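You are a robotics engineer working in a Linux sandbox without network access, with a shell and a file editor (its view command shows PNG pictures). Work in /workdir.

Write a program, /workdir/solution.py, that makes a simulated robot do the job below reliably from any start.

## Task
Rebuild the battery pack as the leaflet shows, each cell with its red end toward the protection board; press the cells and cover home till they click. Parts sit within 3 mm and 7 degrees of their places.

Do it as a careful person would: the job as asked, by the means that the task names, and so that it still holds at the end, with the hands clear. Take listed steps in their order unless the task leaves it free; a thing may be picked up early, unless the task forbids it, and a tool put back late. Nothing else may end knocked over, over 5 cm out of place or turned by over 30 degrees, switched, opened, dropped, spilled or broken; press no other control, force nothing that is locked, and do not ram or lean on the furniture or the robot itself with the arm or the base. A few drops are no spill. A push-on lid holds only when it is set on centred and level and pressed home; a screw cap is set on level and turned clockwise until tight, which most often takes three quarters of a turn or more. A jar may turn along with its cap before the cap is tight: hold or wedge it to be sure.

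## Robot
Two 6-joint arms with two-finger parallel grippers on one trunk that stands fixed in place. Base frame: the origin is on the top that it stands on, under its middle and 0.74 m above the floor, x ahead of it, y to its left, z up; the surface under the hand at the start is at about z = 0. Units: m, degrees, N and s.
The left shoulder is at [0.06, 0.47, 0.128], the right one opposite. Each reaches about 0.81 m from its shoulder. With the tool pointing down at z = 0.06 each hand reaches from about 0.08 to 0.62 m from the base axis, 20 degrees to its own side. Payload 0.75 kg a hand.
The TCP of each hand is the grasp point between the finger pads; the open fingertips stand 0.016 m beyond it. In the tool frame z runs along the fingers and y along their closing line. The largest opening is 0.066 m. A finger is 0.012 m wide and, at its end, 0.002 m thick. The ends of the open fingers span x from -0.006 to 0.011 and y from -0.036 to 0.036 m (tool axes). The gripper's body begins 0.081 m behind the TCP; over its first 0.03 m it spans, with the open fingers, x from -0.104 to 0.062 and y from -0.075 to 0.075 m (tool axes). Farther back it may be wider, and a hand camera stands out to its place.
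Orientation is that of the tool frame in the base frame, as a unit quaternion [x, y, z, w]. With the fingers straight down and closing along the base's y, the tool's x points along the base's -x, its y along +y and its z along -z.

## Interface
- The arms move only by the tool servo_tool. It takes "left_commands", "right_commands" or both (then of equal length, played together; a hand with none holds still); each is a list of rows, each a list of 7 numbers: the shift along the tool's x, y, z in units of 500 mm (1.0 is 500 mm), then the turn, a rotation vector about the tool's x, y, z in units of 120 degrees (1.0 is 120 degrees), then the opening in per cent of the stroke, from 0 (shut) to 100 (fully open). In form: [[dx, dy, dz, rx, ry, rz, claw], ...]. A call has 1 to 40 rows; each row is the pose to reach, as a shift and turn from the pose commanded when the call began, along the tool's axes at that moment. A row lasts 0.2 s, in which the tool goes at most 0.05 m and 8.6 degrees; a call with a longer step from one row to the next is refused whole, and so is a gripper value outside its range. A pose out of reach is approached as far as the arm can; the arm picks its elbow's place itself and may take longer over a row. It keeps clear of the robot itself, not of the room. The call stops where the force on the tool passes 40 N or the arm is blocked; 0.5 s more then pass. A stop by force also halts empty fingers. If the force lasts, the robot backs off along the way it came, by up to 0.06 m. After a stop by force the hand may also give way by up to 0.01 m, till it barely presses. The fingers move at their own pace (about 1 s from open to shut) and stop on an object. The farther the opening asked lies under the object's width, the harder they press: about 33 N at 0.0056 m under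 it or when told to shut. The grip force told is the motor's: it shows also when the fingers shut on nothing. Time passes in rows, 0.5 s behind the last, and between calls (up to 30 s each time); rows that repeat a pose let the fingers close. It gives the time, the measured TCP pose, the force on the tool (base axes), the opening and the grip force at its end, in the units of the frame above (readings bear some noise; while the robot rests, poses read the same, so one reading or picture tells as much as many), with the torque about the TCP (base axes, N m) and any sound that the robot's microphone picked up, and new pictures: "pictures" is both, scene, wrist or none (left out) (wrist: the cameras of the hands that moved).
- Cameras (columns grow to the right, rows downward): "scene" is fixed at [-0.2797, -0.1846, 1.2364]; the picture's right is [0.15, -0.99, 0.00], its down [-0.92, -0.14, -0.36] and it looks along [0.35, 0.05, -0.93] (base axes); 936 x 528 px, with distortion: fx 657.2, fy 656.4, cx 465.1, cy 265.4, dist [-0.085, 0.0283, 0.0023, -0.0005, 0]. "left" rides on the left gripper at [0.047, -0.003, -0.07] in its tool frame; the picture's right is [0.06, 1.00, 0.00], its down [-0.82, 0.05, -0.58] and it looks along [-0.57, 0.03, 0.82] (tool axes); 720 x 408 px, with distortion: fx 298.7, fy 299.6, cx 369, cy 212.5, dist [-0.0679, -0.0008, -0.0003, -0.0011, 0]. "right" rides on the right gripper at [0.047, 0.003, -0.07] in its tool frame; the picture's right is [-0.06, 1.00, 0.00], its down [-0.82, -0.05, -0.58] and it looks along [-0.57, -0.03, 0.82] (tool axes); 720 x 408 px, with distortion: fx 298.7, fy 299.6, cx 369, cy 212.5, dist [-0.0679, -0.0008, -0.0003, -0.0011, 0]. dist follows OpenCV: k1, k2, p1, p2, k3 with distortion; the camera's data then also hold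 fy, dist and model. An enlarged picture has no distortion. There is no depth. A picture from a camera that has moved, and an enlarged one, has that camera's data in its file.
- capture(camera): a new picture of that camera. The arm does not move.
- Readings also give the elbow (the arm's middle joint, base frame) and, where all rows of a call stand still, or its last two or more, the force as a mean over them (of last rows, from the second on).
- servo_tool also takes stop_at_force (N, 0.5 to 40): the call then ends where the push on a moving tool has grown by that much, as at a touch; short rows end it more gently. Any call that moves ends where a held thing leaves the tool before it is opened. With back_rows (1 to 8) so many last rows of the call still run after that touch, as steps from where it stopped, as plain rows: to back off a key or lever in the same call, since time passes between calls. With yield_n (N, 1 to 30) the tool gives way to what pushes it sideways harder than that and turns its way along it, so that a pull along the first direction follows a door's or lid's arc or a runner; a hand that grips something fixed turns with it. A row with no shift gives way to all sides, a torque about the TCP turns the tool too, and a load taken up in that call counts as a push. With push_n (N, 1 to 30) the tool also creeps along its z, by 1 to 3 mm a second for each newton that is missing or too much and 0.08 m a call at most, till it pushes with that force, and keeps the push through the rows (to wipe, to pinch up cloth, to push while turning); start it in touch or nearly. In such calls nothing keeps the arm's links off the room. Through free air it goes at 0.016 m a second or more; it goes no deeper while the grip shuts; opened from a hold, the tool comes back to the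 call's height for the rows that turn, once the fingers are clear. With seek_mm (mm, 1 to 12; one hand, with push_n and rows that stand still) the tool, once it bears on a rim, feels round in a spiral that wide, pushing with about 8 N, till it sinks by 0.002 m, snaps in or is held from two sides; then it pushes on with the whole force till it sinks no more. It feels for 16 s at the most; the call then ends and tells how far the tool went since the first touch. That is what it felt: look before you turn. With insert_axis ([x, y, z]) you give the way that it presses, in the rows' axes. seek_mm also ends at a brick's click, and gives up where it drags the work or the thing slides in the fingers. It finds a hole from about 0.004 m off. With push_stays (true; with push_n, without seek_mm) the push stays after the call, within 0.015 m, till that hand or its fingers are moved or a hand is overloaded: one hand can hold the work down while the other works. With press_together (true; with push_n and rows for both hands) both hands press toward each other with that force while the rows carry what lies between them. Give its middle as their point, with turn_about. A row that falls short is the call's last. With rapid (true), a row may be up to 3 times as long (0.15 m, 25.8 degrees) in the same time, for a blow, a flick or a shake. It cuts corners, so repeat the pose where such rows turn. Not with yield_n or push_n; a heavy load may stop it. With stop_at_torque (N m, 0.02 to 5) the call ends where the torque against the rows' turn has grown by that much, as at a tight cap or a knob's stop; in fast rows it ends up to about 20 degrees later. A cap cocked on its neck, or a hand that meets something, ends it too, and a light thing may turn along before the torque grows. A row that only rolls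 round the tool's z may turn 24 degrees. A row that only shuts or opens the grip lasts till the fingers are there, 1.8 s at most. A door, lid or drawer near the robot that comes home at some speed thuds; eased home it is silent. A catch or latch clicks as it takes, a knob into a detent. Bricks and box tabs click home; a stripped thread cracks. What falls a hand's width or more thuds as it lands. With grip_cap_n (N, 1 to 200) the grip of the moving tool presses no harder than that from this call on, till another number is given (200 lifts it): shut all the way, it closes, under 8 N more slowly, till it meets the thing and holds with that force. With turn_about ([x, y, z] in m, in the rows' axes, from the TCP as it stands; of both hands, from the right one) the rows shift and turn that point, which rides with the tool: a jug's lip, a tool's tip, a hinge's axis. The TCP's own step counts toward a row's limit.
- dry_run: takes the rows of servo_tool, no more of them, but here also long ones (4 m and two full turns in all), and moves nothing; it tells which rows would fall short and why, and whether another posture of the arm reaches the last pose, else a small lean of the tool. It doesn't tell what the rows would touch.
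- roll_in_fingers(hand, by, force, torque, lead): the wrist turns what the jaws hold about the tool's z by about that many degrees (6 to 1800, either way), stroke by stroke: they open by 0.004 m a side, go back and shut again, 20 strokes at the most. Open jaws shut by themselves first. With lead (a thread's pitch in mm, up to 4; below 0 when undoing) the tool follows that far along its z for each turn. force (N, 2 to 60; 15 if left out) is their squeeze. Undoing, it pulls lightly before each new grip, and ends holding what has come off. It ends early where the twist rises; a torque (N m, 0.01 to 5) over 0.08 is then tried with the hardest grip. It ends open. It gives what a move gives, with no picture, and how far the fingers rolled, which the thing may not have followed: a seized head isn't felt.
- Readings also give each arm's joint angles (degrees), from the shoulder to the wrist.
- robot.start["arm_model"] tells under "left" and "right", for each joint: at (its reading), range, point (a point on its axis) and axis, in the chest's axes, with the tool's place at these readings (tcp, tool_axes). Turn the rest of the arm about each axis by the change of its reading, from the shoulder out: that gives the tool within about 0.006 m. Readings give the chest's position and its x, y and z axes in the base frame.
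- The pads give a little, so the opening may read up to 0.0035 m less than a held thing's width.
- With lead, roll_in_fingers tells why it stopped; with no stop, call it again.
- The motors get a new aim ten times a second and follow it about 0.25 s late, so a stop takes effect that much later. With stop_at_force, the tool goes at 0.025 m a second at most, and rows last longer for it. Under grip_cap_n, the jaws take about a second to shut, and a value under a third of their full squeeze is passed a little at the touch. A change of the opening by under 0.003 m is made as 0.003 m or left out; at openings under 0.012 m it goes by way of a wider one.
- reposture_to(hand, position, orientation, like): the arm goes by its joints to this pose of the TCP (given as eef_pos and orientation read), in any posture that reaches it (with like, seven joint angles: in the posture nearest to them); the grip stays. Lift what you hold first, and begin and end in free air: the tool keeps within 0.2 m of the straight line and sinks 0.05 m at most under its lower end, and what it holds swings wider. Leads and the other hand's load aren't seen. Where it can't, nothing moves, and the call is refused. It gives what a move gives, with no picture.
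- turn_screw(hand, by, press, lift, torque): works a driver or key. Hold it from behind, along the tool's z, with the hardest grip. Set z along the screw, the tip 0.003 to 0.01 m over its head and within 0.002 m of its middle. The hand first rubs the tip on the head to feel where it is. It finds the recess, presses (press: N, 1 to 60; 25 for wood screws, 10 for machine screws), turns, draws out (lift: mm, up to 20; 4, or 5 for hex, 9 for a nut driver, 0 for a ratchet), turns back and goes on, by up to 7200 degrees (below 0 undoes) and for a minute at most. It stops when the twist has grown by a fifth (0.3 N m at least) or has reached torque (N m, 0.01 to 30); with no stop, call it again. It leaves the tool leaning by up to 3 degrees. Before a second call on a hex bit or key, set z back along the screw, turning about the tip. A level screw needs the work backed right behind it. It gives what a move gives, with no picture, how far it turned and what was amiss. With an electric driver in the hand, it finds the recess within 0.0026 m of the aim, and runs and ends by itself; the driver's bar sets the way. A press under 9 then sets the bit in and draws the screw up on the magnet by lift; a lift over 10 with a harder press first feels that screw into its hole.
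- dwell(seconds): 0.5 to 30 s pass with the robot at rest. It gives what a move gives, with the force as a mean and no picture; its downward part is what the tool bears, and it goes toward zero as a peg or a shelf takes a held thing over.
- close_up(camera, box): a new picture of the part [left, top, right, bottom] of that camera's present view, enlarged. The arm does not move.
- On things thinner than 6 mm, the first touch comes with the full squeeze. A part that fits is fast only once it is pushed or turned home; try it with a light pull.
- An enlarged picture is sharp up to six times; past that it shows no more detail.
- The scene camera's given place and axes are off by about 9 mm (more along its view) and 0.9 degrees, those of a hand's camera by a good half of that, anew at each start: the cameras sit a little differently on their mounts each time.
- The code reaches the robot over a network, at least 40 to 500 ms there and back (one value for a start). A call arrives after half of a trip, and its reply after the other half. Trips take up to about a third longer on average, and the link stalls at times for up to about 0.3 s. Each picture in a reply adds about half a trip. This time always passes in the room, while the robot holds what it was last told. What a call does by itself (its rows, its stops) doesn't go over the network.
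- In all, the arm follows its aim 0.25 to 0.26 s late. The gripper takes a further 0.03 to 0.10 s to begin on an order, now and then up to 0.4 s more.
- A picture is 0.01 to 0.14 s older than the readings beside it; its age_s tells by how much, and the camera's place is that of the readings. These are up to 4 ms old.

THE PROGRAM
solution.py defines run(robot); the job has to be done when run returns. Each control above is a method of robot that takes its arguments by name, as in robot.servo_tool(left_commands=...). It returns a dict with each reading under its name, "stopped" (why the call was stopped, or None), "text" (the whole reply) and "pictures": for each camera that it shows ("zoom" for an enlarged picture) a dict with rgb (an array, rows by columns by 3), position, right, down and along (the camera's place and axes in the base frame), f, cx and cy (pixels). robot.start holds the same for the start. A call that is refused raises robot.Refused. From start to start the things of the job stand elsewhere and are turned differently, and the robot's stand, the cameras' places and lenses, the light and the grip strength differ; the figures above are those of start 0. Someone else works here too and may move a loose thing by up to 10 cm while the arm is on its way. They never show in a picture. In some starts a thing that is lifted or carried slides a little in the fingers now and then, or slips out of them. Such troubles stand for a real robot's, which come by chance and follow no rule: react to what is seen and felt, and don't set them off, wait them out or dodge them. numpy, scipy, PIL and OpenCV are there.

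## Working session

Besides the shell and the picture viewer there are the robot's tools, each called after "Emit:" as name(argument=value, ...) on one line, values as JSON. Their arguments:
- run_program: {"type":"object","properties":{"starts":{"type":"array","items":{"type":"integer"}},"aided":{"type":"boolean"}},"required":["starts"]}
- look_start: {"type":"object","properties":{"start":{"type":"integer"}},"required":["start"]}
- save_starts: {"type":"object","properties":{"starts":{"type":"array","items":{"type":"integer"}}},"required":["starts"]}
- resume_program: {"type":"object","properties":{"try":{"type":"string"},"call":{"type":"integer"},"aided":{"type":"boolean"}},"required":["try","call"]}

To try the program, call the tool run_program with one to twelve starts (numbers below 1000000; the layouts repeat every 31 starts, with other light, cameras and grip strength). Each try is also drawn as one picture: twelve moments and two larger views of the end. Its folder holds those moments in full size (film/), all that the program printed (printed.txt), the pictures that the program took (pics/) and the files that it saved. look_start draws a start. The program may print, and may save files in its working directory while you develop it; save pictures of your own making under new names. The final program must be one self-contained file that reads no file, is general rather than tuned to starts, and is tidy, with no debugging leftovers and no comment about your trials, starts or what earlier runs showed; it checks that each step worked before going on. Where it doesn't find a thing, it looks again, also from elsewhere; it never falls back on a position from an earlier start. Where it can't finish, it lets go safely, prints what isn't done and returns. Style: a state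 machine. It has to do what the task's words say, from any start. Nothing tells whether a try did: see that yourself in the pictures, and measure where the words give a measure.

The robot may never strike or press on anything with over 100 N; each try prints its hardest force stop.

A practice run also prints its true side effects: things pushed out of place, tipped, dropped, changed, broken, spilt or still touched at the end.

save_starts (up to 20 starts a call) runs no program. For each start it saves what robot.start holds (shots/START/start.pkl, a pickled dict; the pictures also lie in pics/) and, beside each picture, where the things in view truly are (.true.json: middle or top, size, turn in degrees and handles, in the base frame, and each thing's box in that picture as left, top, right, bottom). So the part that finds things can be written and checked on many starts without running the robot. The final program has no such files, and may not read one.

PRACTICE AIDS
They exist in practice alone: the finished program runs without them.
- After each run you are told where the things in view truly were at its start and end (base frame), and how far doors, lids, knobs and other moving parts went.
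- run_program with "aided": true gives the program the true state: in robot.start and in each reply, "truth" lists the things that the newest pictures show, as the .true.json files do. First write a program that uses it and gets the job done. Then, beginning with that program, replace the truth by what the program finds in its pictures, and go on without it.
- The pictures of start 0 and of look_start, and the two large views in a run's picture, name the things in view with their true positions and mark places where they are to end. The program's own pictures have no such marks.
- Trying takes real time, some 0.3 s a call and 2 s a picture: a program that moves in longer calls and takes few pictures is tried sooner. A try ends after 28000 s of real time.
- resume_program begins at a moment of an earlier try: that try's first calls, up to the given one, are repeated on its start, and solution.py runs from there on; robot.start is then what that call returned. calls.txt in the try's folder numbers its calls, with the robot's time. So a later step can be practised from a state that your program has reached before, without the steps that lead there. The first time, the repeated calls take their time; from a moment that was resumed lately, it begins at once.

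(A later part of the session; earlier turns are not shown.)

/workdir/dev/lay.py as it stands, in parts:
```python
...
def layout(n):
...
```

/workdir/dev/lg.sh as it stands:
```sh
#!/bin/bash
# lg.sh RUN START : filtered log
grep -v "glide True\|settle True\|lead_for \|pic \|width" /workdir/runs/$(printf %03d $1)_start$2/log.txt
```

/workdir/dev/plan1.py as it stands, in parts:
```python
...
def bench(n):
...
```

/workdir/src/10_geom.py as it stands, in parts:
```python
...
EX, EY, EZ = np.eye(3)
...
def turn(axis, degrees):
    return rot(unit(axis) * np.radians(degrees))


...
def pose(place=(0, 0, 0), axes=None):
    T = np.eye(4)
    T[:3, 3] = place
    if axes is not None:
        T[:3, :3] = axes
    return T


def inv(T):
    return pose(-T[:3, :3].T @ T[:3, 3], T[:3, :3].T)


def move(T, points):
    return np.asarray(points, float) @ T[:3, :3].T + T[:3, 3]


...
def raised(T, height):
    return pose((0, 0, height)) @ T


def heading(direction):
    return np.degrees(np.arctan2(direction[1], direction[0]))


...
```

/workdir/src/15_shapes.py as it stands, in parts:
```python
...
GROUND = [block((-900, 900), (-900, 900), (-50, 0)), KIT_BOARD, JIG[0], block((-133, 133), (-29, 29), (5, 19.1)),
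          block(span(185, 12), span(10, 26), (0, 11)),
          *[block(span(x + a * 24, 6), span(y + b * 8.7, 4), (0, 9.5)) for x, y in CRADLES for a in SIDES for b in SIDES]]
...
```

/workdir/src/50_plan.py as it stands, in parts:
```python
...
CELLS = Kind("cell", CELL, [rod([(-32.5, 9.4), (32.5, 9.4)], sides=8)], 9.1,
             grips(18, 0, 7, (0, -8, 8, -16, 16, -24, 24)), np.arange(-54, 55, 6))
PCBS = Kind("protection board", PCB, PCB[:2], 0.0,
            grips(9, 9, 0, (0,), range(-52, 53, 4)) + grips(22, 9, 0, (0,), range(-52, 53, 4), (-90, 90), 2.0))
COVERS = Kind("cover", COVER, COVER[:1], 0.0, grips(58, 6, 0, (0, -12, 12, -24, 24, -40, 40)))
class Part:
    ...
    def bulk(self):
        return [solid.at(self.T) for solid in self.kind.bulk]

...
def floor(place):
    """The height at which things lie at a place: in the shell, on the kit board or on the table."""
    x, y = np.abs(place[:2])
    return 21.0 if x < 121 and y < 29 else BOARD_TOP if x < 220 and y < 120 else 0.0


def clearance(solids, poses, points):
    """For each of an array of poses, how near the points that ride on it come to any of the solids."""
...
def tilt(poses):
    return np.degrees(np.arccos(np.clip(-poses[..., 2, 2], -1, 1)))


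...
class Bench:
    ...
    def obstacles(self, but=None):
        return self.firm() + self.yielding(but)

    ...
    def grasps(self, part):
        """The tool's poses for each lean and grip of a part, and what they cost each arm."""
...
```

```bash
cd /workdir; cat runs/023_start71/log.txt | cut -c1-420
```

```text
100 -268 20 yaw 0 q [ 78. -15. 146.   0.  49.  78.]: right hand would fall short: row 20 (row 20: the arm would meet the robot's body; short by 0.005 m and 0.0 degrees; no clear posture reaches the last pose from here; it does with the tool turned by [-11.0, 11.0, 0.0] degrees about the base axes)
100 -268 20 yaw 90 q [ 79. -14. 146.  -0.  49. -11.]: right hand would fall short: row 19, 20 (row 19: the arm would meet the robot's body; short by 0.004 m and 3.0 degrees; no clear posture reaches the last pose from here; it does with the tool turned by [-11.0, 11.0, 0.0] degrees about the base axes)
100 -268 20 yaw -90 q [ 79. -16. 147.  -0.  49. 169.]: right hand would fall short: row 20 (row 20: the arm would meet the robot's body; short by 0.008 m and 6.0 degrees; no clear posture reaches the last pose from here; it does with the tool turned by [0.0, 15.0, 0.0] degrees about the base axes)
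80 -268 20 yaw 0 q [ 83. -15. 147.   0.  49.  83.]: right hand would fall short: row 17, 18, 19, 20 (row 17: the arm would meet the robot's body; short by 0.009 m and 0.0 degrees; no clear posture reaches the last pose from here; it does with the tool turned by [-11.0, 11.0, 0.0] degrees about the base axes)
80 -268 20 yaw 90 q [ 84. -15. 146.  -0.  49.  -6.]: right hand would fall short: row 16, 17, 18, 19, 20 (row 16: the arm would meet the robot's body; short by 0.006 m and 4.0 degrees; no clear posture reaches the last pose from here; it does with the tool turned by [-11.0, 11.0, 0.0] degrees about the base axes)
80 -268 20 yaw -90 q [ 84. -16. 147.  -0.  49. 174.]: right hand would fall short: row 16, 17, 18, 19, 20 (row 16: the arm would meet the robot's body; short by 0.004 m and 2.0 degrees; no clear posture reaches the last pose from here; it does with the tool turned by [0.0, 15.0, 0.0] degrees about the base axes)
60 -268 20 yaw 0 q [ 89. -16. 147.   0.  49.  89.]: right hand would fall short: row 14, 15, 16, 17, 18, 19, 20 (row 14: the arm would meet the robot's body; short by 0.005 m and 0.0 degrees; no clear posture reaches the last pose from here; it does with the tool turned by [0.0, 15.0, 0.0] degrees about the base axes)
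60 -268 20 yaw 90 q [ 90. -15. 146.  -0.  49.  -0.]: right hand would fall short: row 14, 15, 16, 17, 18, 19, 20 (row 14: the arm would meet the robot's body; short by 0.009 m and 5.0 degrees; no clear posture reaches the last pose from here; it does with the tool turned by [0.0, 15.0, 0.0] degrees about the base axes)
60 -268 20 yaw -90 q [ 90. -16. 147.  -0.  49. 180.]: right hand would fall short: row 14, 15, 16, 17, 18, 19, 20 (row 14: the arm would meet the robot's body; short by 0.006 m and 4.0 degrees; no clear posture reaches the last pose from here; it does with the tool turned by [0.0, 15.0, 0.0] degrees about the base axes)
30 -268 20 yaw 0 q [ 98. -15. 147.   0.  49.  97.]: right hand would fall short: row 12, 13, 14, 15, 16, 17, 18, 19, 20 (row 12: the arm would meet the robot's body; short by 0.011 m and 0.0 degrees; no clear posture reaches the last pose from here; it does with the tool turned by [0.0, 30.0, 0.0] degrees about the base axes)
30 -268 20 yaw 90 q [ 98. -15. 146.   0.  49.   8.]: right hand would fall short: row 11, 12, 13, 14, 15, 16, 17, 18, 19, 20 (row 11: the arm would meet the robot's body; short by 0.004 m and 2.0 degrees; no clear posture reaches the last pose from here; it does with the tool turned by [0.0, 30.0, 0.0] degrees about the base axes)
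30 -268 20 yaw -90 q [  99.  -16.  147.   -0.   49. -171.]: right hand would fall short: row 12, 13, 14, 15, 16, 17, 18, 19, 20 (row 12: the arm would meet the robot's body; short by 0.011 m and 5.0 degrees; no clear posture reaches the last pose from here; it does with the tool turned by [0.0, 30.0, 0.0] degrees about the base axes)
-12 -268 20 yaw 0 q [109. -13. 145.   0.  49. 109.]: right hand would fall short: row 9, 10, 11, 12, 13, 14, 15, 16, 17, 18, 19, 20 (row 9: the arm would meet the robot's body; short by 0.004 m and 0.0 degrees; no clear posture reaches the last pose from here)
-12 -268 20 yaw 90 q [109. -13. 144.   0.  49.  19.]: right hand would fall short: row 9, 10, 11, 12, 13, 14, 15, 16, 17, 18, 19, 20 (row 9: the arm would meet the robot's body; short by 0.007 m and 3.0 degrees; no clear posture reaches the last pose from here)
-12 -268 20 yaw -90 q [ 110.  -14.  145.   -0.   49. -160.]: right hand would fall short: row 9, 10, 11, 12, 13, 14, 15, 16, 17, 18, 19, 20 (row 9: the arm would meet the robot's body; short by 0.005 m and 2.0 degrees; no clear posture reaches the last pose from here)
-60 -268 20 yaw 0 q [120. -10. 141.   0.  49. 120.]: right hand would fall short: row 8, 9, 10, 11, 12, 13, 14, 15, 16, 17, 18, 19, 20 (row 8: the arm would meet the robot's body; short by 0.014 m and 0.0 degrees; no clear posture reaches the last pose from here)
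-60 -268 20 yaw 90 q [120.  -9. 140.   0.  49.  30.]: right hand would fall short: row 8, 9, 10, 11, 12, 13, 14, 15, 16, 17, 18, 19, 20 (row 8: the arm would meet the robot's body; short by 0.016 m and 5.0 degrees; no clear posture reaches the last pose from here)
-60 -268 20 yaw -90 q [ 121.  -10.  141.   -0.   49. -149.]: right hand would fall short: row 8, 9, 10, 11, 12, 13, 14, 15, 16, 17, 18, 19, 20 (row 8: the arm would meet the robot's body; short by 0.014 m and 5.0 degrees; no clear posture reaches the last pose from here)
-12 -268 120 yaw 0 q [109. -25. 132.   0.  73. 109.]: right hand would fall short: row 9, 10, 11, 12, 13, 14, 15, 16, 17, 18, 19, 20 (row 9: the arm would meet the robot's body; short by 0.005 m and 0.0 degrees; no clear posture reaches the last pose from here)
-12 -268 120 yaw 90 q [109. -24. 132.   0.  73.  19.]: right hand would fall short: row 9, 10, 11, 12, 13, 14, 15, 16, 17, 18, 19, 20 (row 9: the arm would meet the robot's body; short by 0.007 m and 3.0 degrees; no clear posture reaches the last pose from here)
-12 -268 120 yaw -90 q [ 110.  -25.  133.   -0.   73. -160.]: right hand would fall short: row 9, 10, 11, 12, 13, 14, 15, 16, 17, 18, 19, 20 (row 9: the arm would meet the robot's body; short by 0.005 m and 2.0 degrees; no clear posture reaches the last pose from here)
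-12 -330 20 yaw 0 q [116. -26. 155.   0.  51. 116.]: right hand would fall short: row 10, 11, 12, 13, 14, 15, 16, 17, 18, 19, 20 (row 10: the arm would meet the robot's body; short by 0.009 m and 0.0 degrees; no clear posture reaches the last pose from here)
-12 -330 20 yaw 90 q [117. -25. 154.   0.  51.  27.]: right hand would fall short: row 10, 11, 12, 13, 14, 15, 16, 17, 18, 19, 20 (row 10: the arm would meet the robot's body; short by 0.012 m and 5.0 degrees; no clear posture reaches the last pose from here)
-12 -330 20 yaw -90 q [ 118.  -26.  155.   -0.   51. -152.]: right hand would fall short: row 10, 11, 12, 13, 14, 15, 16, 17, 18, 19, 20 (row 10: the arm would meet the robot's body; short by 0.01 m and 4.0 degrees; no clear posture reaches the last pose from here)
60 -330 20 yaw 0 q [ 89. -30. 157.   0.  53.  89.]: right hand would fall short: row 16, 17, 18, 19, 20 (row 16: the arm would meet the robot's body; short by 0.009 m and 0.0 degrees; no clear posture reaches the last pose from here)
60 -330 20 yaw 90 q [ 90. -29. 157.  -0.  52.  -0.]: right hand would fall short: row 15, 16, 17, 18, 19, 20 (row 15: the arm would meet the robot's body; short by 0.004 m and 2.0 degrees; no clear posture reaches the last pose from here; it does with the tool turned by [0.0, 15.0, 0.0] degrees about the base axes)
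60 -330 20 yaw -90 q [ 90. -31. 158.  -0.  53. 180.]: right hand would fall short: row 16, 17, 18, 19, 20 (row 16: the arm would meet the robot's body; short by 0.011 m and 5.0 degrees; no clear posture reaches the last pose from here; it does with the tool turned by [0.0, 15.0, 0.0] degrees about the base axes)
-42 -103 20 yaw 0 q [105.  14. 110.   0.  56. 105.]: right hand would fall short: row 7, 8, 9, 10, 11, 12, 13, 14, 15, 16, 17, 18, 19, 20 (row 7: the arm would meet the robot's body; short by 0.008 m and 0.0 degrees; no clear posture reaches the last pose from here)
-42 -103 20 yaw 90 q [105.  15. 109.   0.  56.  15.]: right hand would fall short: row 7, 8, 9, 10, 11, 12, 13, 14, 15, 16, 17, 18, 19, 20 (row 7: the arm would meet the robot's body; short by 0.01 m and 3.0 degrees; no clear posture reaches the last pose from here)
-42 -103 20 yaw -90 q [ 106.   14.  110.   -0.   56. -164.]: right hand would fall short: row 7, 8, 9, 10, 11, 12, 13, 14, 15, 16, 17, 18, 19, 20 (row 7: the arm would meet the robot's body; short by 0.008 m and 3.0 degrees; no clear posture reaches the last pose from here)
60 -150 20 yaw 0 q [ 89.   5. 123.   0.  52.  89.]: right hand would fall short: row 12, 13, 14, 15, 16, 17, 18, 19, 20 (row 12: the arm would meet the robot's body; short by 0.009 m and 0.0 degrees; no clear posture reaches the last pose from here; it does with the tool turned by [0.0, 30.0, 0.0] degrees about the base axes)
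60 -150 20 yaw 90 q [ 90.   5. 123.  -0.  52.  -0.]: right hand would fall short: row 12, 13, 14, 15, 16, 17, 18, 19, 20 (row 12: the arm would meet the robot's body; short by 0.013 m and 6.0 degrees; no clear posture reaches the last pose from here; it does with the tool turned by [0.0, 30.0, 0.0] degrees about the base axes)
60 -150 20 yaw -90 q [ 90.   4. 124.  -0.  51. 180.]: right hand would fall short: row 12, 13, 14, 15, 16, 17, 18, 19, 20 (row 12: the arm would meet the robot's body; short by 0.01 m and 5.0 degrees; no clear posture reaches the last pose from here; it does with the tool turned by [0.0, 30.0, 0.0] degrees about the base axes)
0 -200 20 yaw 0 q [102.  -2. 133.   0.  50. 102.]: right hand would fall short: row 9, 10, 11, 12, 13, 14, 15, 16, 17, 18, 19, 20 (row 9: the arm would meet the robot's body; short by 0.007 m and 0.0 degrees; no clear posture reaches the last pose from here)
0 -200 20 yaw 90 q [102.  -2. 132.   0.  50.  12.]: right hand would fall short: row 9, 10, 11, 12, 13, 14, 15, 16, 17, 18, 19, 20 (row 9: the arm would meet the robot's body; short by 0.008 m and 3.0 degrees; no clear posture reaches the last pose from here)
0 -200 20 yaw -90 q [ 103.   -3.  133.   -0.   49. -167.]: right hand would fall short: row 9, 10, 11, 12, 13, 14, 15, 16, 17, 18, 19, 20 (row 9: the arm would meet the robot's body; short by 0.007 m and 3.0 degrees; no clear posture reaches the last pose from here)
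-150 -300 20 yaw 0 q [141.  -4. 134.   0.  49. 141.]: right hand would fall short: row 6, 7, 8, 9, 10, 11, 12, 13, 14, 15, 16, 17, 18, 19, 20 (row 6: the arm would meet the robot's body; short by 0.013 m and 0.0 degrees; no clear posture reaches the last pose from here)
-150 -300 20 yaw 90 q [140.  -3. 133.   0.  49.  50.]: right hand would fall short: row 6, 7, 8, 9, 10, 11, 12, 13, 14, 15, 16, 17, 18, 19, 20 (row 6: the arm would meet the robot's body; short by 0.015 m and 4.0 degrees; no clear posture reaches the last pose from here)
-150 -300 20 yaw -90 q [ 142.   -4.  134.   -0.   49. -128.]: right hand would fall short: row 6, 7, 8, 9, 10, 11, 12, 13, 14, 15, 16, 17, 18, 19, 20 (row 6: the arm would meet the robot's body; short by 0.014 m and 3.0 degrees; no clear posture reaches the last pose from here)
-200 -470 20 yaw 0 q [-180.   -6.  137.   -0.   49.  180.]: right hand would fall short: row 6, 7, 8, 9, 10, 11, 12, 13, 14, 15, 16, 17, 18, 19, 20 (row 6: the arm would meet the robot's body; short by 0.021 m and 0.0 degrees; no clear posture reaches the last pose from here)
-200 -470 20 yaw 90 q [179.  -5. 136.   0.  49.  89.]: right hand would fall short: row 6, 7, 8, 9, 10, 11, 12, 13, 14, 15, 16, 17, 18, 19, 20 (row 6: the arm would meet the robot's body; short by 0.023 m and 5.0 degrees; no clear posture reaches the last pose from here)
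-200 -470 20 yaw -90 q [-179.   -5.  136.   -0.   49.  -89.]: right hand would fall short: row 6, 7, 8, 9, 10, 11, 12, 13, 14, 15, 16, 17, 18, 19, 20 (row 6: the arm would meet the robot's body; short by 0.022 m and 4.0 degrees; no clear posture reaches the last pose from here)
refused it found no way there; nothing moved
refused it found no way there; nothing moved
```

```bash
cd /workdir/dev; cat lay.py; cat plan2.py; for s in 73 77 83; do ./lg.sh 18 $s | sed -n '/> choose/,$p' | cut -c1-200 | head -24 | grep -v loose; echo; done
```

```text
from base import *
def truth(n):
    th={}
    for c in ('left','right','scene'):
        p=f'/workdir/shots/{n}/pics/000_{c}.true.json'
        if os.path.exists(p):
            for t in json.load(open(p))['things']: th[(t['name'],tuple(t['centre']))]=t
    return list(th.values())
def layout(n):
    tr=truth(n); sh=[t for t in tr if 'tray' in t['name']][0]
    Bw=inv(pose((sh['centre'][0]*1e3-105,sh['centre'][1]*1e3-375,0),turn(EZ,-90)))
    out=dict(Bw=Bw,cells=[],raw=tr,shell=sh)
    for t in tr:
        if 'cloth' in t['name']: continue
        yaw=t['yaw']-(90 if 'protection' in t['name'] else 0); z=t['centre'][2]*1e3
        if 'protection' in t['name']: z-=10
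        if 'cover' in t['name']: z-=9
        T=Bw@pose((t['centre'][0]*1e3,t['centre'][1]*1e3,z),turn(EZ,yaw))
        if 'cell' in t['name']: out['cells'].append(T)
        else: out[t['name'].split()[-1] if 'kit' not in t['name'] else 'kit']=T
    return out
if __name__=='__main__':
    f=lambda T:'(%4.0f %4.0f %2.0f|%4.0f)'%(*T[:3,3],heading(T[:3,0]))
    for n in range(22,34):
        l=layout(n); b=inv(l['Bw'])
        print('%2d'%n,f(b),'leaf',f(l['leaflet']) if 'leaflet' in l else '-','tray',f(l['tray']) if 'tray' in l else '-','cov',f(l['cover']) if 'cover' in l else '-','pcb',f(l['board']) if 'board' in l else '-')
        print('     ',*[f(c) for c in l['cells']])
from plan1 import *
from multiprocessing import Pool
def one(job):
    n,k=job; B=bench(n); rs=np.random.RandomState(k*100+n)
    for a in B.arms:
        a.offsets=np.r_[-2.8*(1 if k==0 else rs.uniform(-.5,1)),rs.normal(0,[.8,.8,2,2,2])*(k>0)]
    for p in B.loose: p.T=pose(np.r_[rs.normal(0,1.,2),0]*(k>0))@p.T
    out=[]; worst=0
    while not all(s.filled for s in B.seats):
        p=B.plans()[0]; g=inv(p.part.T)@p.grasp; worst=max(worst,p.cost)
        if p.cost>12: out.append('%s:%s%.0f/t%.0f'%(p.part.kind.name[:2],p.arm.side[0],p.cost,tilt(p.grasp))+'(%.0f,%.0f z%.1f)'%(*p.part.T[:2,3],move(g,TIP)@g[:3,2]))
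        B.loose.remove(p.part); p.seat.filled=True
    return n,k,out
if __name__=='__main__':
    K=int(sys.argv[1]); ns=list(map(int,sys.argv[2:])) or range(31)
    with Pool(2) as P:
        for n,k,out in P.imap(one,[(n,k) for n in ns for k in range(K)]):
            if out: print(n,k,*out,flush=True)
> choose call 44
   plan protection board right 0.02 (247.5 -21.4 -0.0|y164.0 p-0.0 r0.0) (247.5 -21.4 9.0|t0) try 1
> approach call 44
   refine_part None 0.03/379(e0.03/125) 0.04/370(e0.09/143) 0.02/366(e0.02/120) 0.05/354(e0.14/118) 0.05/295(e0.14/106)
   plan right 0.02 (247.5 -21.4 9.0|t0)
> look_around call 48
> survey call 50
   find_shell (0.1 -0.2 0.4|y0.0 p-0.1 r-0.1) 0.90/942(e0.97/332) 0.45/944(e0.06/334) 0.41/943(e0.06/334)
> search call 52
> choose call 52
   plan protection board right 0.02 (284.1 -58.4 -0.0|y166.0 p0.0 r0.0) (284.1 -58.4 9.0|t0) try 2
> approach call 52
   refine_part (283.1 -58.7 0.2|y165.7 p-0.3 r-0.2) 1.00/348(e1.00/120)
   plan right 0.12 (283.1 -58.7 9.2|t0)
> grasp call 55
      grip True 0 7.80 (283.7 -58.7 9.1|t0)
> carry call 59
   refine_held (2.6 0.0 24.1|y179.8 p-2.4 r0.2) 0.99/142(e0.99/69)
   fit_shell [-0.2  0.8  0.2 -0.1  0.2  0. ] 0.88/590(e0.83/252)
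> lay call 62
      grip True 16.00 15.90 (103.5 0.8 27.6|t3)

> choose call 41
   plan protection board right 2.62 (236.3 -81.1 -0.0|y101.9 p-0.0 r0.0) (236.3 -81.1 9.0|t12) try 1
> approach call 41
   refine_part None 0.09/363(e0.00/114) 0.00/315(e0.00/124) 0.09/331(e0.00/104) 0.05/382(e0.08/118) 0.09/348(e0.00/114)
   plan right 2.62 (236.3 -81.1 9.0|t12)
> look_around call 46
> survey call 48
   find_shell (-0.0 0.1 -0.4|y-0.0 p0.0 r-0.0) 0.74/672(e0.71/238) 0.43/676(e0.10/239) 0.38/680(e0.07/237)
> search call 50
> choose call 50
   plan protection board right 17.15 (255.5 -133.6 0.0|y101.5 p-0.0 r0.0) (255.5 -133.6 9.0|t28) try 2
> approach call 50
   refine_part (255.2 -132.5 0.0|y102.3 p0.4 r-0.1) 0.97/345(e0.91/102)
   plan right 17.12 (255.3 -132.6 9.0|t28)
> grasp call 53
      grip True 0 7.80 (255.3 -133.1 9.3|t28)
> carry call 60
   refine_held (-1.6 -0.0 25.3|y179.8 p-27.6 r-0.2) 0.90/144(e0.96/69)
   fit_shell [-0.1  0.2 -0.5  0.5  0.3 -0. ] 0.97/419(e0.90/143)
> lay call 63
      settle False [-0.7 -0.4 -1.1] 0.26

> choose call 59
   plan protection board right 0.02 (249.8 -80.2 -0.0|y95.5 p-0.2 r-0.0) (249.8 -80.2 9.0|t0) try 1
> approach call 59
   refine_part None 0.00/288(e0.00/115) 0.00/263(e0.00/115) 0.00/367(e0.00/118) 0.00/294(e0.00/111) 0.00/261(e0.00/112)
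   plan right 0.02 (249.8 -80.2 9.0|t0)
> look_around call 64
> survey call 66
   find_shell (1.5 -1.9 1.9|y-0.1 p0.2 r0.1) 0.63/900(e0.68/330) 0.38/980(e0.26/353) 0.30/864(e0.04/325)
> search call 68
> choose call 88
   plan protection board right 0.02 (326.0 -28.2 -0.1|y99.8 p-0.2 r0.0) (326.0 -28.2 8.9|t0) try 2
> approach call 88
   refine_part (325.7 -27.7 0.1|y99.7 p-0.4 r0.5) 0.99/345(e0.97/118)
   plan right 0.07 (325.8 -27.7 9.1|t1)
> grasp call 93
      settle False [-0.2 -0.2  2.6] 0.33
      grip True 0 7.80 (325.1 -27.8 12.1|t1)
> carry call 101
   refine_held (3.1 -0.1 27.1|y-179.7 p-3.0 r0.4) 1.00/157(e1.00/75)
   fit_shell [-0.3  0.6 -0.1 -0.3  0.2  0.1] 0.93/615(e0.87/279)
> lay call 104
```

```bash
cd /workdir/dev; cat plan1.py; grep -B4 "> look_around" ../runs/0*/log.txt | grep "plan" | cut -c1-150 | head -30; cat > t40.py <<'E'
from lay import *
rs=np.random.RandomState(0); W=np.radians(76.4); out=[]
for n in range(31):
    l=layout(n)
    if 'board' not in l: print(n,'no board'); continue
    b=inv(l['Bw']); T=l['board']; p=(b@T)[:2,3]
    a=rs.uniform(0,2*np.pi,2000); d=rs.uniform(50,100,2000); P=T[:2,3]+np.c_[np.cos(a),np.sin(a)]*d[:,None]
    free=(np.abs(P[:,0])>220+15)|(np.abs(P[:,1])>120+15)
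    Q=move(b,np.c_[P,np.zeros(len(P))])[free]
    beh=-((Q[:,0]-60)*np.sin(W)-(Q[:,1]+470)*np.cos(W)); out.append([np.mean(beh>x) for x in (80,100,120,140,160,175,190)])
    print(n,p.round(),'%.0f'%-((p[0]-60)*np.sin(W)-(p[1]+470)*np.cos(W)),'free %.2f'%free.mean(),np.array(out[-1]))
print(np.mean(out,0).round(3).tolist())
E
python t40.py
```

```text
from base import *
from lay import layout
def bench(n):
    st=pickle.load(open(f'../shots/{n}/start.pkl','rb')); l=layout(n)
    arms=[Arm(type('R',(),dict(start=st))(),s) for s in ('right','left')]
    for a in arms: a.base=l['Bw']
    B=Bench(arms); lf=[t for t in l['raw'] if t['name']=='battery leaflet'][0]
    LT=l['Bw']@pose(np.r_[np.array(lf['centre'][:2])*1e3,0],turn(EZ,lf['yaw']))@pose((0,-96.5,0))
    B.fixtures=dict(leaflet=[s.at(LT) for s in LEAFLET],tray=[s.at(l['tray']@pose((0,0,-20))) for s in TRAY])
    def lift(T,kind):
        T=T.copy(); 
        if kind is CELLS and 9.5<T[2,3]<13.9: T[2,3]=14
        if kind is PCBS and 1<T[2,3]<5: T[2,3]=5
        return Part(kind,T)
    B.loose=[lift(T,CELLS) for T in l['cells']]+[lift(l['board'],PCBS),Part(COVERS,l['cover'])]
    return B
if __name__=='__main__':
  for n in map(int,sys.argv[1:]) if len(sys.argv)>1 else range(31):
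    B=bench(n); t0=time.time(); out=[]
    while not all(s.filled for s in B.seats):
        p=B.plans()[0]; g=inv(p.part.T)@p.grasp
        out.append('%s%.0f/t%.0f'%(p.arm.side[0],p.cost,tilt(p.grasp))+('(%.0f,%.0f z%.1f)'%(*p.part.T[:2,3],move(g,TIP)@g[:3,2]) if p.cost>6 else ''))
        B.loose.remove(p.part); p.seat.filled=True
    print(n,'%.1fs'%(time.time()-t0),*out)
../runs/016_start3/log.txt-   plan right 0.69 (174.3 -70.3 7.1|t0)
../runs/016_start30/log.txt-   plan left 25.30 (-134.7 -134.3 6.9|t31)
../runs/017_start60/log.txt-   plan right 27.37 (184.1 -132.7 9.7|t38)
../runs/017_start60/log.txt-   plan left 50.23 (182.7 -136.3 10.3|t48)
../runs/018_start70/log.txt-   plan left 1.02 (-172.9 -86.2 8.0|t6)
../runs/018_start70/log.txt-   plan left 2.87 (-225.2 0.4 4.9|t8)
../runs/018_start70/log.txt-   plan left 2.64 (-223.9 91.8 4.0|t12)
../runs/018_start71/log.txt-   plan right 4.80 (198.0 -148.3 9.0|t16)
../runs/018_start73/log.txt-   plan right 0.02 (247.5 -21.4 9.0|t0)
../runs/018_start77/log.txt-   plan right 2.62 (236.3 -81.1 9.0|t12)
../runs/018_start83/log.txt-   plan right 0.02 (249.8 -80.2 9.0|t0)
0 [ 252. -320.] -151 free 0.68 [0. 0. 0. 0. 0. 0. 0.]
1 [ 249. -189.] -118 free 0.62 [0. 0. 0. 0. 0. 0. 0.]
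2 [ 296. -235.] -174 free 0.51 [0. 0. 0. 0. 0. 0. 0.]
3 [ 199. -337.] -104 free 0.76 [0. 0. 0. 0. 0. 0. 0.]
4 [ 197. -203.] -70 free 0.69 [0. 0. 0. 0. 0. 0. 0.]
5 [ 235. -303.] -131 free 0.59 [0. 0. 0. 0. 0. 0. 0.]
6 [ 176. -279.] -68 free 0.48 [0. 0. 0. 0. 0. 0. 0.]
7 [ 285. -326.] -185 free 0.68 [0. 0. 0. 0. 0. 0. 0.]
8 [ 213. -281.] -104 free 0.47 [0. 0. 0. 0. 0. 0. 0.]
9 [  85. -247.] 28 free 0.69 [0.34 0.14 0.03 0.   0.   0.   0.  ]
10 [ 188. -314.] -88 free 0.60 [0. 0. 0. 0. 0. 0. 0.]
11 [ 211. -297.] -106 free 0.55 [0. 0. 0. 0. 0. 0. 0.]
12 [ 280. -251.] -162 free 0.56 [0. 0. 0. 0. 0. 0. 0.]
13 [ 200. -231.] -80 free 0.61 [0. 0. 0. 0. 0. 0. 0.]
14 [ 262. -301.] -157 free 0.34 [0. 0. 0. 0. 0. 0. 0.]
15 [ 102. -186.] 26 free 0.61 [0.3  0.13 0.02 0.   0.   0.   0.  ]
16 [ 227. -291.] -120 free 0.56 [0. 0. 0. 0. 0. 0. 0.]
17 [293. -85.] -136 free 0.25 [0. 0. 0. 0. 0. 0. 0.]
18 [ 138. -126.] 5 free 0.64 [0.13 0.01 0.   0.   0.   0.   0.  ]
19 [ 113. -137.] 27 free 0.73 [0.3  0.1  0.01 0.   0.   0.   0.  ]
20 [ 253. -246.] -135 free 0.57 [0. 0. 0. 0. 0. 0. 0.]
21 [ 203. -200.] -76 free 0.62 [0. 0. 0. 0. 0. 0. 0.]
22 [ 151. -269.] -41 free 0.56 [0. 0. 0. 0. 0. 0. 0.]
23 [ 235. -238.] -116 free 0.54 [0. 0. 0. 0. 0. 0. 0.]
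24 [ 346. -164.] -206 free 0.41 [0. 0. 0. 0. 0. 0. 0.]
25 [ 161. -269.] -51 free 0.54 [0. 0. 0. 0. 0. 0. 0.]
26 [ 202. -189.] -72 free 0.62 [0. 0. 0. 0. 0. 0. 0.]
27 [ 165. -312.] -65 free 0.66 [0. 0. 0. 0. 0. 0. 0.]
28 [ 300. -258.] -183 free 0.62 [0. 0. 0. 0. 0. 0. 0.]
29 [ 49. -82.] 102 free 0.62 [0.82 0.75 0.68 0.52 0.31 0.15 0.04]
30 [ 105. -282.] 0 free 0.57 [0.1 0.  0.  0.  0.  0.  0. ]
[0.064, 0.037, 0.024, 0.017, 0.01, 0.005, 0.001]
```

```bash
cd /workdir/dev; for s in 3 30; do ./lg.sh 16 $s | grep -B5 -A14 "> look_around" | cut -c1-330; echo ======; done; grep -c "refine_part None" ../runs/01[5-8]*/log.txt | grep -v ":0"
```

```text
> choose call 93
   plan cell 2 of the far row right 0.69 (174.3 -70.3 14.1|y-57.6 p-0.1 r-0.0) (174.3 -70.3 7.1|t0) try 1
> approach call 93
   refine_part None 0.02/282(e0.04/84) 0.06/228(e0.00/66) 0.00/218(e0.00/73)
   plan right 0.69 (174.3 -70.3 7.1|t0)
> look_around call 97
   loose ce(51.3 -204.0 9.1|y-30.0 p-0.1 r-0.0) ce(-64.1 -108.0 14.1|y36.7 p-0.1 r0.0) ce(-168.5 103.6 14.0|y26.5 p-0.1 r0.0) ce(-228.6 -22.1 9.1|y-90.7 p-0.0 r0.0) ce(-137.6 -92.3 14.1|y116.1 p-0.1 r0.0) co(20.2 88.2 4.5|y-0.5 p0.5 r-0.4) ce(187.0 -15.0 13.4|y12.5 p1.3 r0.0)
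> choose call 99
   plan cell 2 of the far row right 0.69 (-64.1 -108.0 14.1|y36.7 p-0.1 r0.0) (-64.2 -108.0 7.1|t0) try 2
> approach call 99
   refine_part (-62.8 -106.8 12.3|y36.4 p1.1 r0.0) 0.95/255(e0.94/80)
   plan right 0.98 (-62.7 -106.8 6.3|t1)
> grasp call 102
      settle False [-0.9 -0.1 -1.1] 0.44
      grip True 0 17.00 (-62.5 -107.3 5.8|t1)
> carry call 108
   refine_held (4.0 -0.0 8.2|y179.6 p0.6 r0.0) 0.73/175(e0.62/82) 0.70/174(e0.57/82) 0.85/182(e0.78/82)
   fit_shell [ 0.5  0.3 -0.7  0.4 -0.3  0.2] 0.92/319(e0.99/73)
> lay call 111
      settle False [0.7 0.1 1.9] 0.32
======
> choose call 281
   plan cell 3 of the near row left 25.30 (-134.7 -134.3 6.9|y175.4 p-0.7 r0.0) (-134.7 -134.3 6.9|t31) try 1
> approach call 281
   refine_part None 0.02/208(e0.00/68) 0.04/231(e0.02/66) 0.03/191(e0.00/63)
   plan left 25.30 (-134.7 -134.3 6.9|t31)
> look_around call 287
   loose co(19.7 88.9 4.7|y0.0 p-0.0 r-0.0) ce(-215.3 -160.6 7.2|y176.7 p-1.2 r0.0)
> choose call 289
   plan cell 3 of the near row left 24.87 (-215.3 -160.6 7.2|y176.7 p-1.2 r0.0) (-215.3 -160.6 7.2|t36) try 2
> approach call 289
   refine_part (-216.6 -162.6 5.9|y174.4 p1.4 r0.0) 0.93/226(e0.87/69)
   refine_part (-215.7 -161.5 7.2|y175.2 p1.0 r-0.0) 1.00/275(e1.00/57)
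   plan left 21.90 (-223.5 -161.4 6.5|t31)
> grasp call 295
      settle False [0.  1.1 1.3] 0.22
      grip True 0 17.00 (-222.9 -161.5 6.0|t31)
> carry call 304
   refine_held (10.5 0.3 16.8|y-178.6 p-14.6 r-0.3) 0.99/185(e0.99/71)
   fit_shell [ 0.5 -0.5  0.5 -0.1  0.2 -0. ] 0.91/454(e0.76/135)
> lay call 308
======
../runs/016_start3/log.txt:1
../runs/016_start30/log.txt:1
../runs/017_start60/log.txt:2
../runs/018_start70/log.txt:3
../runs/018_start71/log.txt:1
../runs/018_start73/log.txt:1
../runs/018_start77/log.txt:1
../runs/018_start83/log.txt:1
```

```bash
cd /workdir/dev; cat > mc1.py <<'E'
from plan1 import *
from multiprocessing import Pool
def case(seed):
    rs=np.random.RandomState(seed); n=seed%31; B=bench(n)
    for a in B.arms: a.offsets=np.r_[rs.normal(-0.6,1.0),rs.normal(0,[.8,.8,2,2,2])]
    kind=[PCBS,CELLS,PCBS,CELLS,CELLS,PCBS,COVERS][seed%7]
    part=rs.choice([p for p in B.loose if p.kind is kind]); T0=part.T
    for _ in range(200):
        a=rs.uniform(0,2*np.pi); d=rs.uniform(50,100); xy=T0[:2,3]+d*np.array([np.cos(a),np.sin(a)])
        T=pose((*xy,kind.rest+floor(xy)),turn(EZ,heading(T0[:3,0])+rs.uniform(-90,90)*(kind is not COVERS)))
        if len({floor(c) for c in move(T,kind.bulk[0].corners)})>1 or floor(xy)>5: continue
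        if clearance(GROUND,raised(T,2)[None],kind.points)[0]<1 or clearance(B.obstacles(part),T[None],kind.points)[0]<6: continue
        break
    else: return None
    part.T=T
    if kind is not PCBS: B.loose=[p for p in B.loose if p.kind is not PCBS]; B.seats[0].filled=True
    if kind is COVERS:
        B.loose=[part]
        for s in B.seats[:-1]: s.filled=True
    return B,part
def behind(B,part):
    q=move(inv(B.arms[0].base),part.T[:3,3]); W=np.radians(76.4)
    return q,min(-((q[0]-60)*np.sin(W)-(s*q[1]+470)*np.cos(W)) for s in (1,-1))
def one(seed):
    c=case(seed)
    if c is None: return None
    B,part=c; t=time.time(); poses,costs=B.grasps(part); best=min(c.min() for c in costs.values())
    T=poses.reshape(-1,4,4)[np.min([c.ravel() for c in costs.values()],0).argmin()]
    return seed,part.kind.name[:2],best,tilt(T),*behind(B,part),part.T,time.time()-t
if __name__=='__main__':
    with Pool(2) as P: R=[r for r in P.map(one,range(int(sys.argv[1]),int(sys.argv[2]))) if r]
    for k in ('pr','ce','co'):
        M=[r for r in R if r[1]==k]; print(k,len(M),'inf',sum(not np.isfinite(r[2]) for r in M),'>30',sum(30<r[2]<np.inf for r in M),'time %.2f'%np.mean([r[-1] for r in M]))
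        for r in sorted(M,key=lambda r:r[5]):
            if r[2]>float(sys.argv[3]): print('   %d L%d cost %.0f t%.0f base(%.0f,%.0f) behind %.0f work(%.0f,%.0f|%.0f)'%(r[0],r[0]%31,r[2],r[3],*r[4][:2],r[5],*r[6][:2,3],heading(r[6][:3,0])))
E
time python mc1.py 0 1500 1000
```

```text
pr 643 inf 11 >30 0 time 0.03
   828 L22 cost inf t52 base(85,-338) behind 6 work(288,-148|-4)
   247 L30 cost inf t52 base(60,-333) behind 32 work(283,-123|-171)
   40 L9 cost inf t52 base(6,-280) behind 97 work(230,-227|139)
   236 L19 cost inf t52 base(22,-105) behind 123 work(205,-211|122)
   1393 L29 cost inf t52 base(0,-67) behind 153 work(167,-183|-98)
   1176 L29 cost inf t52 base(-7,-92) behind 154 work(192,-190|-36)
   525 L29 cost inf t52 base(-11,-84) behind 160 work(184,-194|-136)
   742 L29 cost inf t52 base(-19,-114) behind 161 work(214,-202|-9)
   184 L29 cost inf t52 base(-34,-106) behind 177 work(206,-217|-1)
   835 L29 cost inf t52 base(-50,-88) behind 197 work(188,-233|-114)
   618 L29 cost inf t52 base(-48,-71) behind 198 work(171,-231|-18)
ce 618 inf 6 >30 6 time 0.97
   893 L25 cost inf t63 base(-13,-93) behind 160 work(43,-246|-61)
   1317 L15 cost inf t63 base(-17,99) behind 162 work(-49,-200|85)
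   836 L30 cost inf t63 base(-29,101) behind 173 work(-151,-212|-123)
   25 L25 cost inf t63 base(-39,-102) behind 183 work(52,-272|-69)
   242 L25 cost inf t63 base(-52,-130) behind 189 work(80,-285|-65)
   277 L29 cost inf t63 base(-95,87) behind 241 work(13,-278|168)
co 213 inf 0 >30 0 time 0.05
real	5m42.208s
user	11m15.087s
sys	0m1.157s
```

```bash
cd /workdir; for s in 73 83; do sed -n '/> take_aim/,$p' runs/018_start$s/log.txt | grep -v "pic \|lead_for" | cut -c1-170 | head -95; echo =======; done
```

```text
> take_aim call 287
   fit_shell [ 0.2  0.1 -0.   0.2  0.1  0.1] 0.92/993(e0.77/253)
> approach call 290
   refine_part (20.8 88.0 5.0|y-0.0 p-0.1 r-0.2) 0.91/658(e1.00/57)
   plan right 0.08 (20.8 88.1 11.0|t0)
> grasp call 293
      glide True (20.2 89.7 32.1|t0) [-0.6  1.5  1.1] [0.  1.  2.9]
      settle False [-1.2 -0.2 -0.7] 0.10
      glide True (19.9 87.9 12.8|t0) [-0.9 -0.1  1.8] [-0.8  0.4  2.5]
      settle True [-0.3  1.  -0.4] 0.29
      grip True 0 56.40 (20.3 88.7 9.9|t0)
      glide True (21.7 88.3 53.0|t1) [ 1.3 -0.4 -1.9] [-1.   0.2 -4.6]
   width 56.40 held (2.5 0.0 20.9|y-179.9 p-0.2 r-0.0)
> carry call 302
   refine_held (2.5 -0.1 21.4|y-179.9 p-0.0 r-0.3) 1.00/795(e1.00/56)
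> lay call 305
      glide True (-0.3 -0.1 46.7|t0) [-0.1 -0.3  0.4] [ 0.1 -0.5  2.6]
      settle True [-0.1 -0.3  0.4] 0.17
      glide True (-0.5 0.5 38.9|t0) [-0.3  0.3  0.6] [0.1 0.1 2.2]
      settle True [-0.3  0.3  0.6] 0.25
      glide True (-0.8 0.9 33.4|t0) [-0.6  0.7  0.1] [1.6 1.2 1.6]
      settle True [-0.5 -0.2 -0.3] 0.31
      glide True (-2.7 0.4 28.2|t1) [-2.4  0.2  6.9] [-1.4  0.4 10.9]
> back_off call 312
      glide True (0.3 0.3 44.9|t1) [ 3.  -0.2 -8.4] [-0.6 -1.1 -3.9]
> carry call 313
   refine_held (2.1 -0.1 21.3|y180.0 p-2.3 r-0.2) 1.00/782(e1.00/57)
> lay call 316
      glide True (-1.9 0.8 48.5|t3) [-1.5  0.7  2.2] [ 3.   7.2 -1.1]
      settle False [-0.   0.3 -1.8] 0.10
      glide True (-0.6 1.5 39.9|t2) [-0.2  1.3  1.6] [0.2 0.2 2. ]
      settle False [ 0.3 -1.  -0.8] 0.36
      glide True (-0.3 0.6 34.4|t3) [0.1 0.4 1.1] [-0.7  1.6  2.2]
      settle True [0.1 0.4 1.1] 0.31
      glide True (-0.5 0.5 25.6|t3) [-0.1  0.3  4.4] [ 0.8 -1.5 11.2]
      grip True 65.00 65.40 (0.0 0.2 25.8|t2)
      glide True (-0.0 0.2 49.2|t2) [-0.  -0.  -6.7] [ 0.8  0.7 -3.3]
> press call 327
      settle True [0.6 0.1 0.4] 0.40
      glide True (-1.2 1.5 43.9|t1) [-1.5  1.5  2. ] [1.2 1.5 2.2]
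   ! call 333 right None ['heard: snap'] [ 0.9 -1.4 18.9]
   ! call 334 right None [] [ 0.4 -2.  24.3]
      glide True (0.9 0.3 60.6|t1) [-2.3  0.5  1.9] [-0.1 -0.6 -2.5]
> choose call 336
   plan cover right 0.08 (20.8 88.0 5.0|y-0.0 p-0.1 r-0.2) (20.8 88.1 11.0|t0) try 2
> finish call 336
cpu {'begin': 0, 'survey': 4, 'calibrate': 8, 'search': 1, 'choose': 17, 'approach': 7, 'look_around': 0, 'grasp': 0, 'carry': 1, 'lay': 0, 'check': 0, 'press': 0, 'inspe
=======
> take_aim call 331
   fit_shell [ 0.3  0.3 -0.2  0.1 -0.1  0. ] 0.95/851(e0.76/136)
> approach call 334
   refine_part (19.8 87.9 5.0|y0.0 p0.1 r-0.2) 0.98/666(e1.00/94)
   plan left 0.12 (19.8 87.9 11.0|t0)
> grasp call 337
      glide True (21.2 88.5 32.6|t0) [1.4 0.4 1.6] [ 2.  -1.1  2.5]
      settle False [-0.4  0.2 -1.5] 0.43
      glide True (18.9 86.8 11.0|t1) [-0.9 -1.2  0. ] [ 1.  -2.6  3.2]
      settle True [-0.9 -1.2  0. ] 0.46
      grip True 0 56.40 (19.2 86.8 10.6|t1)
      glide True (17.5 86.0 49.7|t1) [-1.7 -0.8 -6. ] [-0.4  0.3 -3.6]
   width 56.40 held (3.7 0.0 21.6|y0.2 p0.0 r-0.4)
> carry call 342
   refine_held (3.0 -0.0 22.3|y0.1 p-0.0 r-0.5) 0.96/783(e0.89/101)
> lay call 345
      glide True (1.5 -1.4 49.5|t0) [ 1.2 -1.7  2.5] [ 1.6 -1.1  2. ]
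      settle False [-0.7 -0.3 -0.1] 0.49
      glide True (-1.2 0.4 39.7|t1) [-1.5  0.1  0.6] [0.  2.9 1. ]
      settle False [-0.2 -0.8  1.1] 0.36
      glide True (0.4 1.7 37.2|t0) [0.1 1.4 3.1] [ 1.1 -0.6  3.7]
      settle False [-0.4  1.2 -0.8] 0.36
      glide True (0.2 1.6 33.0|t0) [-0.1  1.3 10.9] [ 0.5  4.8 19.2]
> back_off call 358
      glide True (2.0 -4.6 40.7|t1) [  1.8  -6.2 -17.3] [ 0.3  1.7 -3.8]
> carry call 359
   refine_held (3.0 -0.0 22.3|y0.1 p-0.0 r-0.4) 0.96/787(e0.90/103)
> lay call 362
      glide True (3.3 2.4 53.1|t1) [3.  2.1 6. ] [ 0.7 -1.2  2.1]
      settle False [-0.1  0.2 -2.5] 0.27
      glide True (0.2 0.4 41.8|t0) [-0.1  0.1  2.7] [ 0.8 -2.   1.3]
      settle True [-0.3  0.4 -0.1] 0.27
      glide True (0.6 1.2 34.4|t0) [0.3 0.9 0.2] [ 1.2 -2.1  4.8]
      settle False [ 0.2  0.7 -0.5] 0.50
      glide True (0.2 0.5 32.4|t1) [-0.1  0.3 10.3] [-1.5  4.4 12.6]
> back_off call 378
      glide True (-3.2 -2.0 42.5|t1) [ -3.4  -2.5 -15. ] [ 0.2  0.4 -4.5]
> carry call 379
   refine_held (2.9 0.0 22.2|y0.0 p0.5 r-0.1) 0.96/784(e0.90/102)
> lay call 382
      glide True (2.6 0.7 51.2|t1) [2.3 0.4 4.1] [ 3.6 -7.5 -0.7]
      settle True [-0.1  0.4 -0.7] 0.34
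      glide True (1.2 0.2 40.9|t1) [ 0.8 -0.   1.9] [ 0.4 -0.5  1.3]
      settle False [ 0.1 -0.9 -0.7] 0.33
      glide True (-0.8 -1.3 34.5|t0) [-1.2 -1.6  0.5] [-1.7  2.5  0.5]
      settle False [ 0.2  0.8 -1. ] 0.07
      glide True (0.6 1.3 32.7|t1) [ 0.2  1.  10.6] [-0.8  4.7 17.5]
> back_off call 391
      glide True (-1.0 0.7 42.7|t0) [ -1.6  -0.6 -15. ] [ 1.  -1.7 -3.3]
> recover call 392
      glide True (-9.7 -80.4 17.0|t0) [ 0.4 -0.4  0.8] [ 1.2 -0.6  2.3]
      glide True (-9.7 -80.5 13.2|t0) [-0.  -0.1  2. ] [ 0.2 -0.5  8.6]
      grip True 65.00 65.40 (-10.5 -81.0 13.4|t1)
      glide True (-10.7 -81.9 38.2|t1) [-0.2 -0.8 -5.1] [-0.6 -0.1 -4. ]
> survey call 399
   find_shell (2.6 -1.9 2.8|y-0.4 p0.4 r0.4) 0.56/1098(e0.61/386) 0.28/1210(e0.16/416) 0.07/1127(e0.05/440)
   loose
> search call 402
   loose co(-9.9 -80.4 3.7|y-179.8 p0.4 r-0.0)
> choose call 426
   plan cover left 0.00 (-9.9 -80.4 3.7|y-179.8 p0.4 r-0.0) (-9.8 -80.4 9.7|t0) try 5
> take_aim call 426
   fit_shell [ 1.   0.2 -0.   0.3  0.   0. ] 0.92/947(e0.79/236)
> approach call 429
   refine_part (-10.6 -80.8 5.0|y-179.8 p0.0 r-0.0) 0.80/655(e1.00/56)
   plan left 0.11 (-10.6 -80.8 11.0|t0)
> grasp call 433
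      glide True (-11.0 -80.5 32.2|t0) [-0.4  0.4  1.2] [ 1.2 -0.8  2.1]
      settle True [-0.4  0.4  1.2] 0.27
      glide True (-10.6 -80.3 11.1|t0) [0.  0.6 0.1] [ 1.8 -1.6  2.1]
      settle True [0.  0.6 0.1] 0.25
      grip True 0 56.40 (-11.0 -81.2 10.2|t0)
      glide True (-13.3 -82.5 50.9|t1) [-2.3 -1.3 -4.3] [ 0.5  1.1 -4.3]
   width 56.40 held (3.4 -0.0 21.2|y-180.0 p-0.0 r-0.0)
> carry call 437
   refine_held (2.9 -0.0 22.1|y180.0 p0.0 r0.4) 1.00/790(e1.00/58)
> lay call 441
      glide True (1.6 1.8 47.9|t1) [0.7 1.8 0.8] [-1.2  2.1  1. ]
      settle True [-0.1  0.  -1. ] 0.16
      glide True (1.3 -0.4 41.1|t1) [ 0.4 -0.5  2.1] [ 1.  -0.8  1.3]
      settle False [0.9 0.4 1.1] 0.30
      glide True (1.8 1.8 35.8|t1) [0.9 1.7 1.8] [ 1.1 -1.   1.8]
      settle True [ 0.   0.4 -0. ] 0.32
      glide True (1.5 0.1 26.5|t1) [ 0.7 -0.   4.4] [ 2.1 -1.8  8. ]
      grip True 65.00 65.40 (2.1 0.3 26.5|t1)
      glide True (-1.2 1.0 48.0|t1) [-3.2  0.7 -8.5] [-0.5  0.1 -3.3]
> press call 454
      settle True [ 0.9  0.  -0.7] 0.33
      glide True (1.0 0.3 42.6|t0) [-0.   0.3  0.6] [-0.1  0.3  1.4]
   ! call 465 left None ['heard: snap'] [-2.1  2.1 17. ]
   ! call 466 left None [] [ 0.5 -2.7 26.7]
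      glide True (-0.0 -0.0 59.4|t0) [-0.4 -0.1  1.2] [-0.1  0.2 -3.4]
> choose call 468
   plan cover left 0.11 (-10.6 -80.8 5.0|y-179.8 p0.0 r-0.0) (-10.6 -80.8 11.0|t0) try 5
> finish call 468
=======
```

```bash
cd /workdir; for s in 78 83; do sed -n '/> carry/,/> check/p' runs/018_start$s/log.txt | grep -v "pic \|lead_for" | cut -c1-170 | sed '/> check/q'; echo =======; done
```

```text
> carry call 50
   refine_held (3.9 -0.1 24.0|y-179.9 p-3.3 r0.2) 0.92/159(e0.86/83)
   fit_shell [ 0.1  0.5 -0.2 -0.2  0.3  0.1] 0.93/630(e0.88/282)
> lay call 53
      glide True (102.0 1.5 38.5|t3) [-2.2 -0.4  1.7] [-0.4 -0.4  2.4]
      settle False [-0.3  0.7 -0.9] 0.32
      glide True (104.8 2.1 34.3|t3) [0.6 0.1 0.5] [-0.7 -1.1  0.3]
      settle True [-0.5  0.2  0.3] 0.40
      glide True (100.9 2.8 32.7|t3) [-3.3  0.9  9.9] [-0.9 -1.  16.4]
> back_off call 63
      glide True (103.9 1.0 48.2|t4) [ 3.  -1.8 -9.5] [ 1.6  0.1 -3.3]
> carry call 64
   refine_held (3.9 -0.2 23.7|y-180.0 p-3.9 r0.4) 0.93/157(e0.87/83)
   fit_shell [ 0.2  0.6 -0.3 -0.   0.3  0.1] 0.93/609(e0.87/260)
> lay call 67
      glide True (102.3 3.3 38.0|t4) [-2.1  1.3  1.7] [0.1 1.1 3.2]
      settle True [-0.3  0.  -0.3] 0.25
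      glide True (104.7 1.4 33.2|t4) [ 0.4 -0.6 -0.1] [-0.4  1.6  2.1]
      settle False [ 0.4 -0.6 -0.1] 0.23
      glide True (103.7 1.9 27.1|t4) [-0.6 -0.1  4.8] [-1.7 -1.8 13.1]
      grip True 16.00 15.90 (105.2 2.5 22.5|t4)
      glide True (106.9 1.4 50.6|t4) [ 1.7 -1.1 -1.9] [ 0.6 -1.2 -3.8]
> check call 73
=======
> carry call 101
   refine_held (3.1 -0.1 27.1|y-179.7 p-3.0 r0.4) 1.00/157(e1.00/75)
   fit_shell [-0.3  0.6 -0.1 -0.3  0.2  0.1] 0.93/615(e0.87/279)
> lay call 104
      glide True (102.6 1.4 39.8|t3) [-1.2  0.  -0.3] [-3.3 -5.1  1.3]
      settle False [0.5 0.5 1.4] 0.57
      glide True (104.0 0.7 40.4|t3) [ 0.2 -0.6  3.4] [-3.4 -7.5 -0.7]
      settle True [ 0.  -0.5 -0.2] 0.31
      glide True (100.7 2.6 36.3|t3) [-3.1  1.2 10.2] [-0.4  0.  15.9]
> back_off call 112
      glide True (105.3 3.0 47.7|t3) [  4.6   0.4 -13.6] [ 0.4 -0.5 -4.5]
> carry call 113
   refine_held (3.0 -0.2 26.9|y-179.8 p-3.8 r0.8) 0.92/165(e0.86/85)
   fit_shell [-0.2  0.5 -0.4  0.   0.3  0.1] 0.94/610(e0.88/268)
> lay call 116
      glide True (102.3 1.7 43.0|t3) [-1.7  0.5  3.5] [-1.7 -1.3  1.8]
      settle False [-0.9  0.8  1.1] 0.28
      glide True (103.9 2.1 37.7|t4) [-0.1  0.9  1.1] [0.4 2.6 1.7]
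      settle True [0.1 0.5 0.2] 0.31
      glide True (103.5 1.4 30.8|t4) [-0.5  0.2  5.3] [0.1 0.3 9. ]
      grip True 16.00 15.90 (103.4 1.6 27.9|t4)
      glide True (106.1 0.7 51.9|t4) [ 2.7 -0.8 -6. ] [ 0.1 -0.9 -3.8]
> check call 126
=======
```

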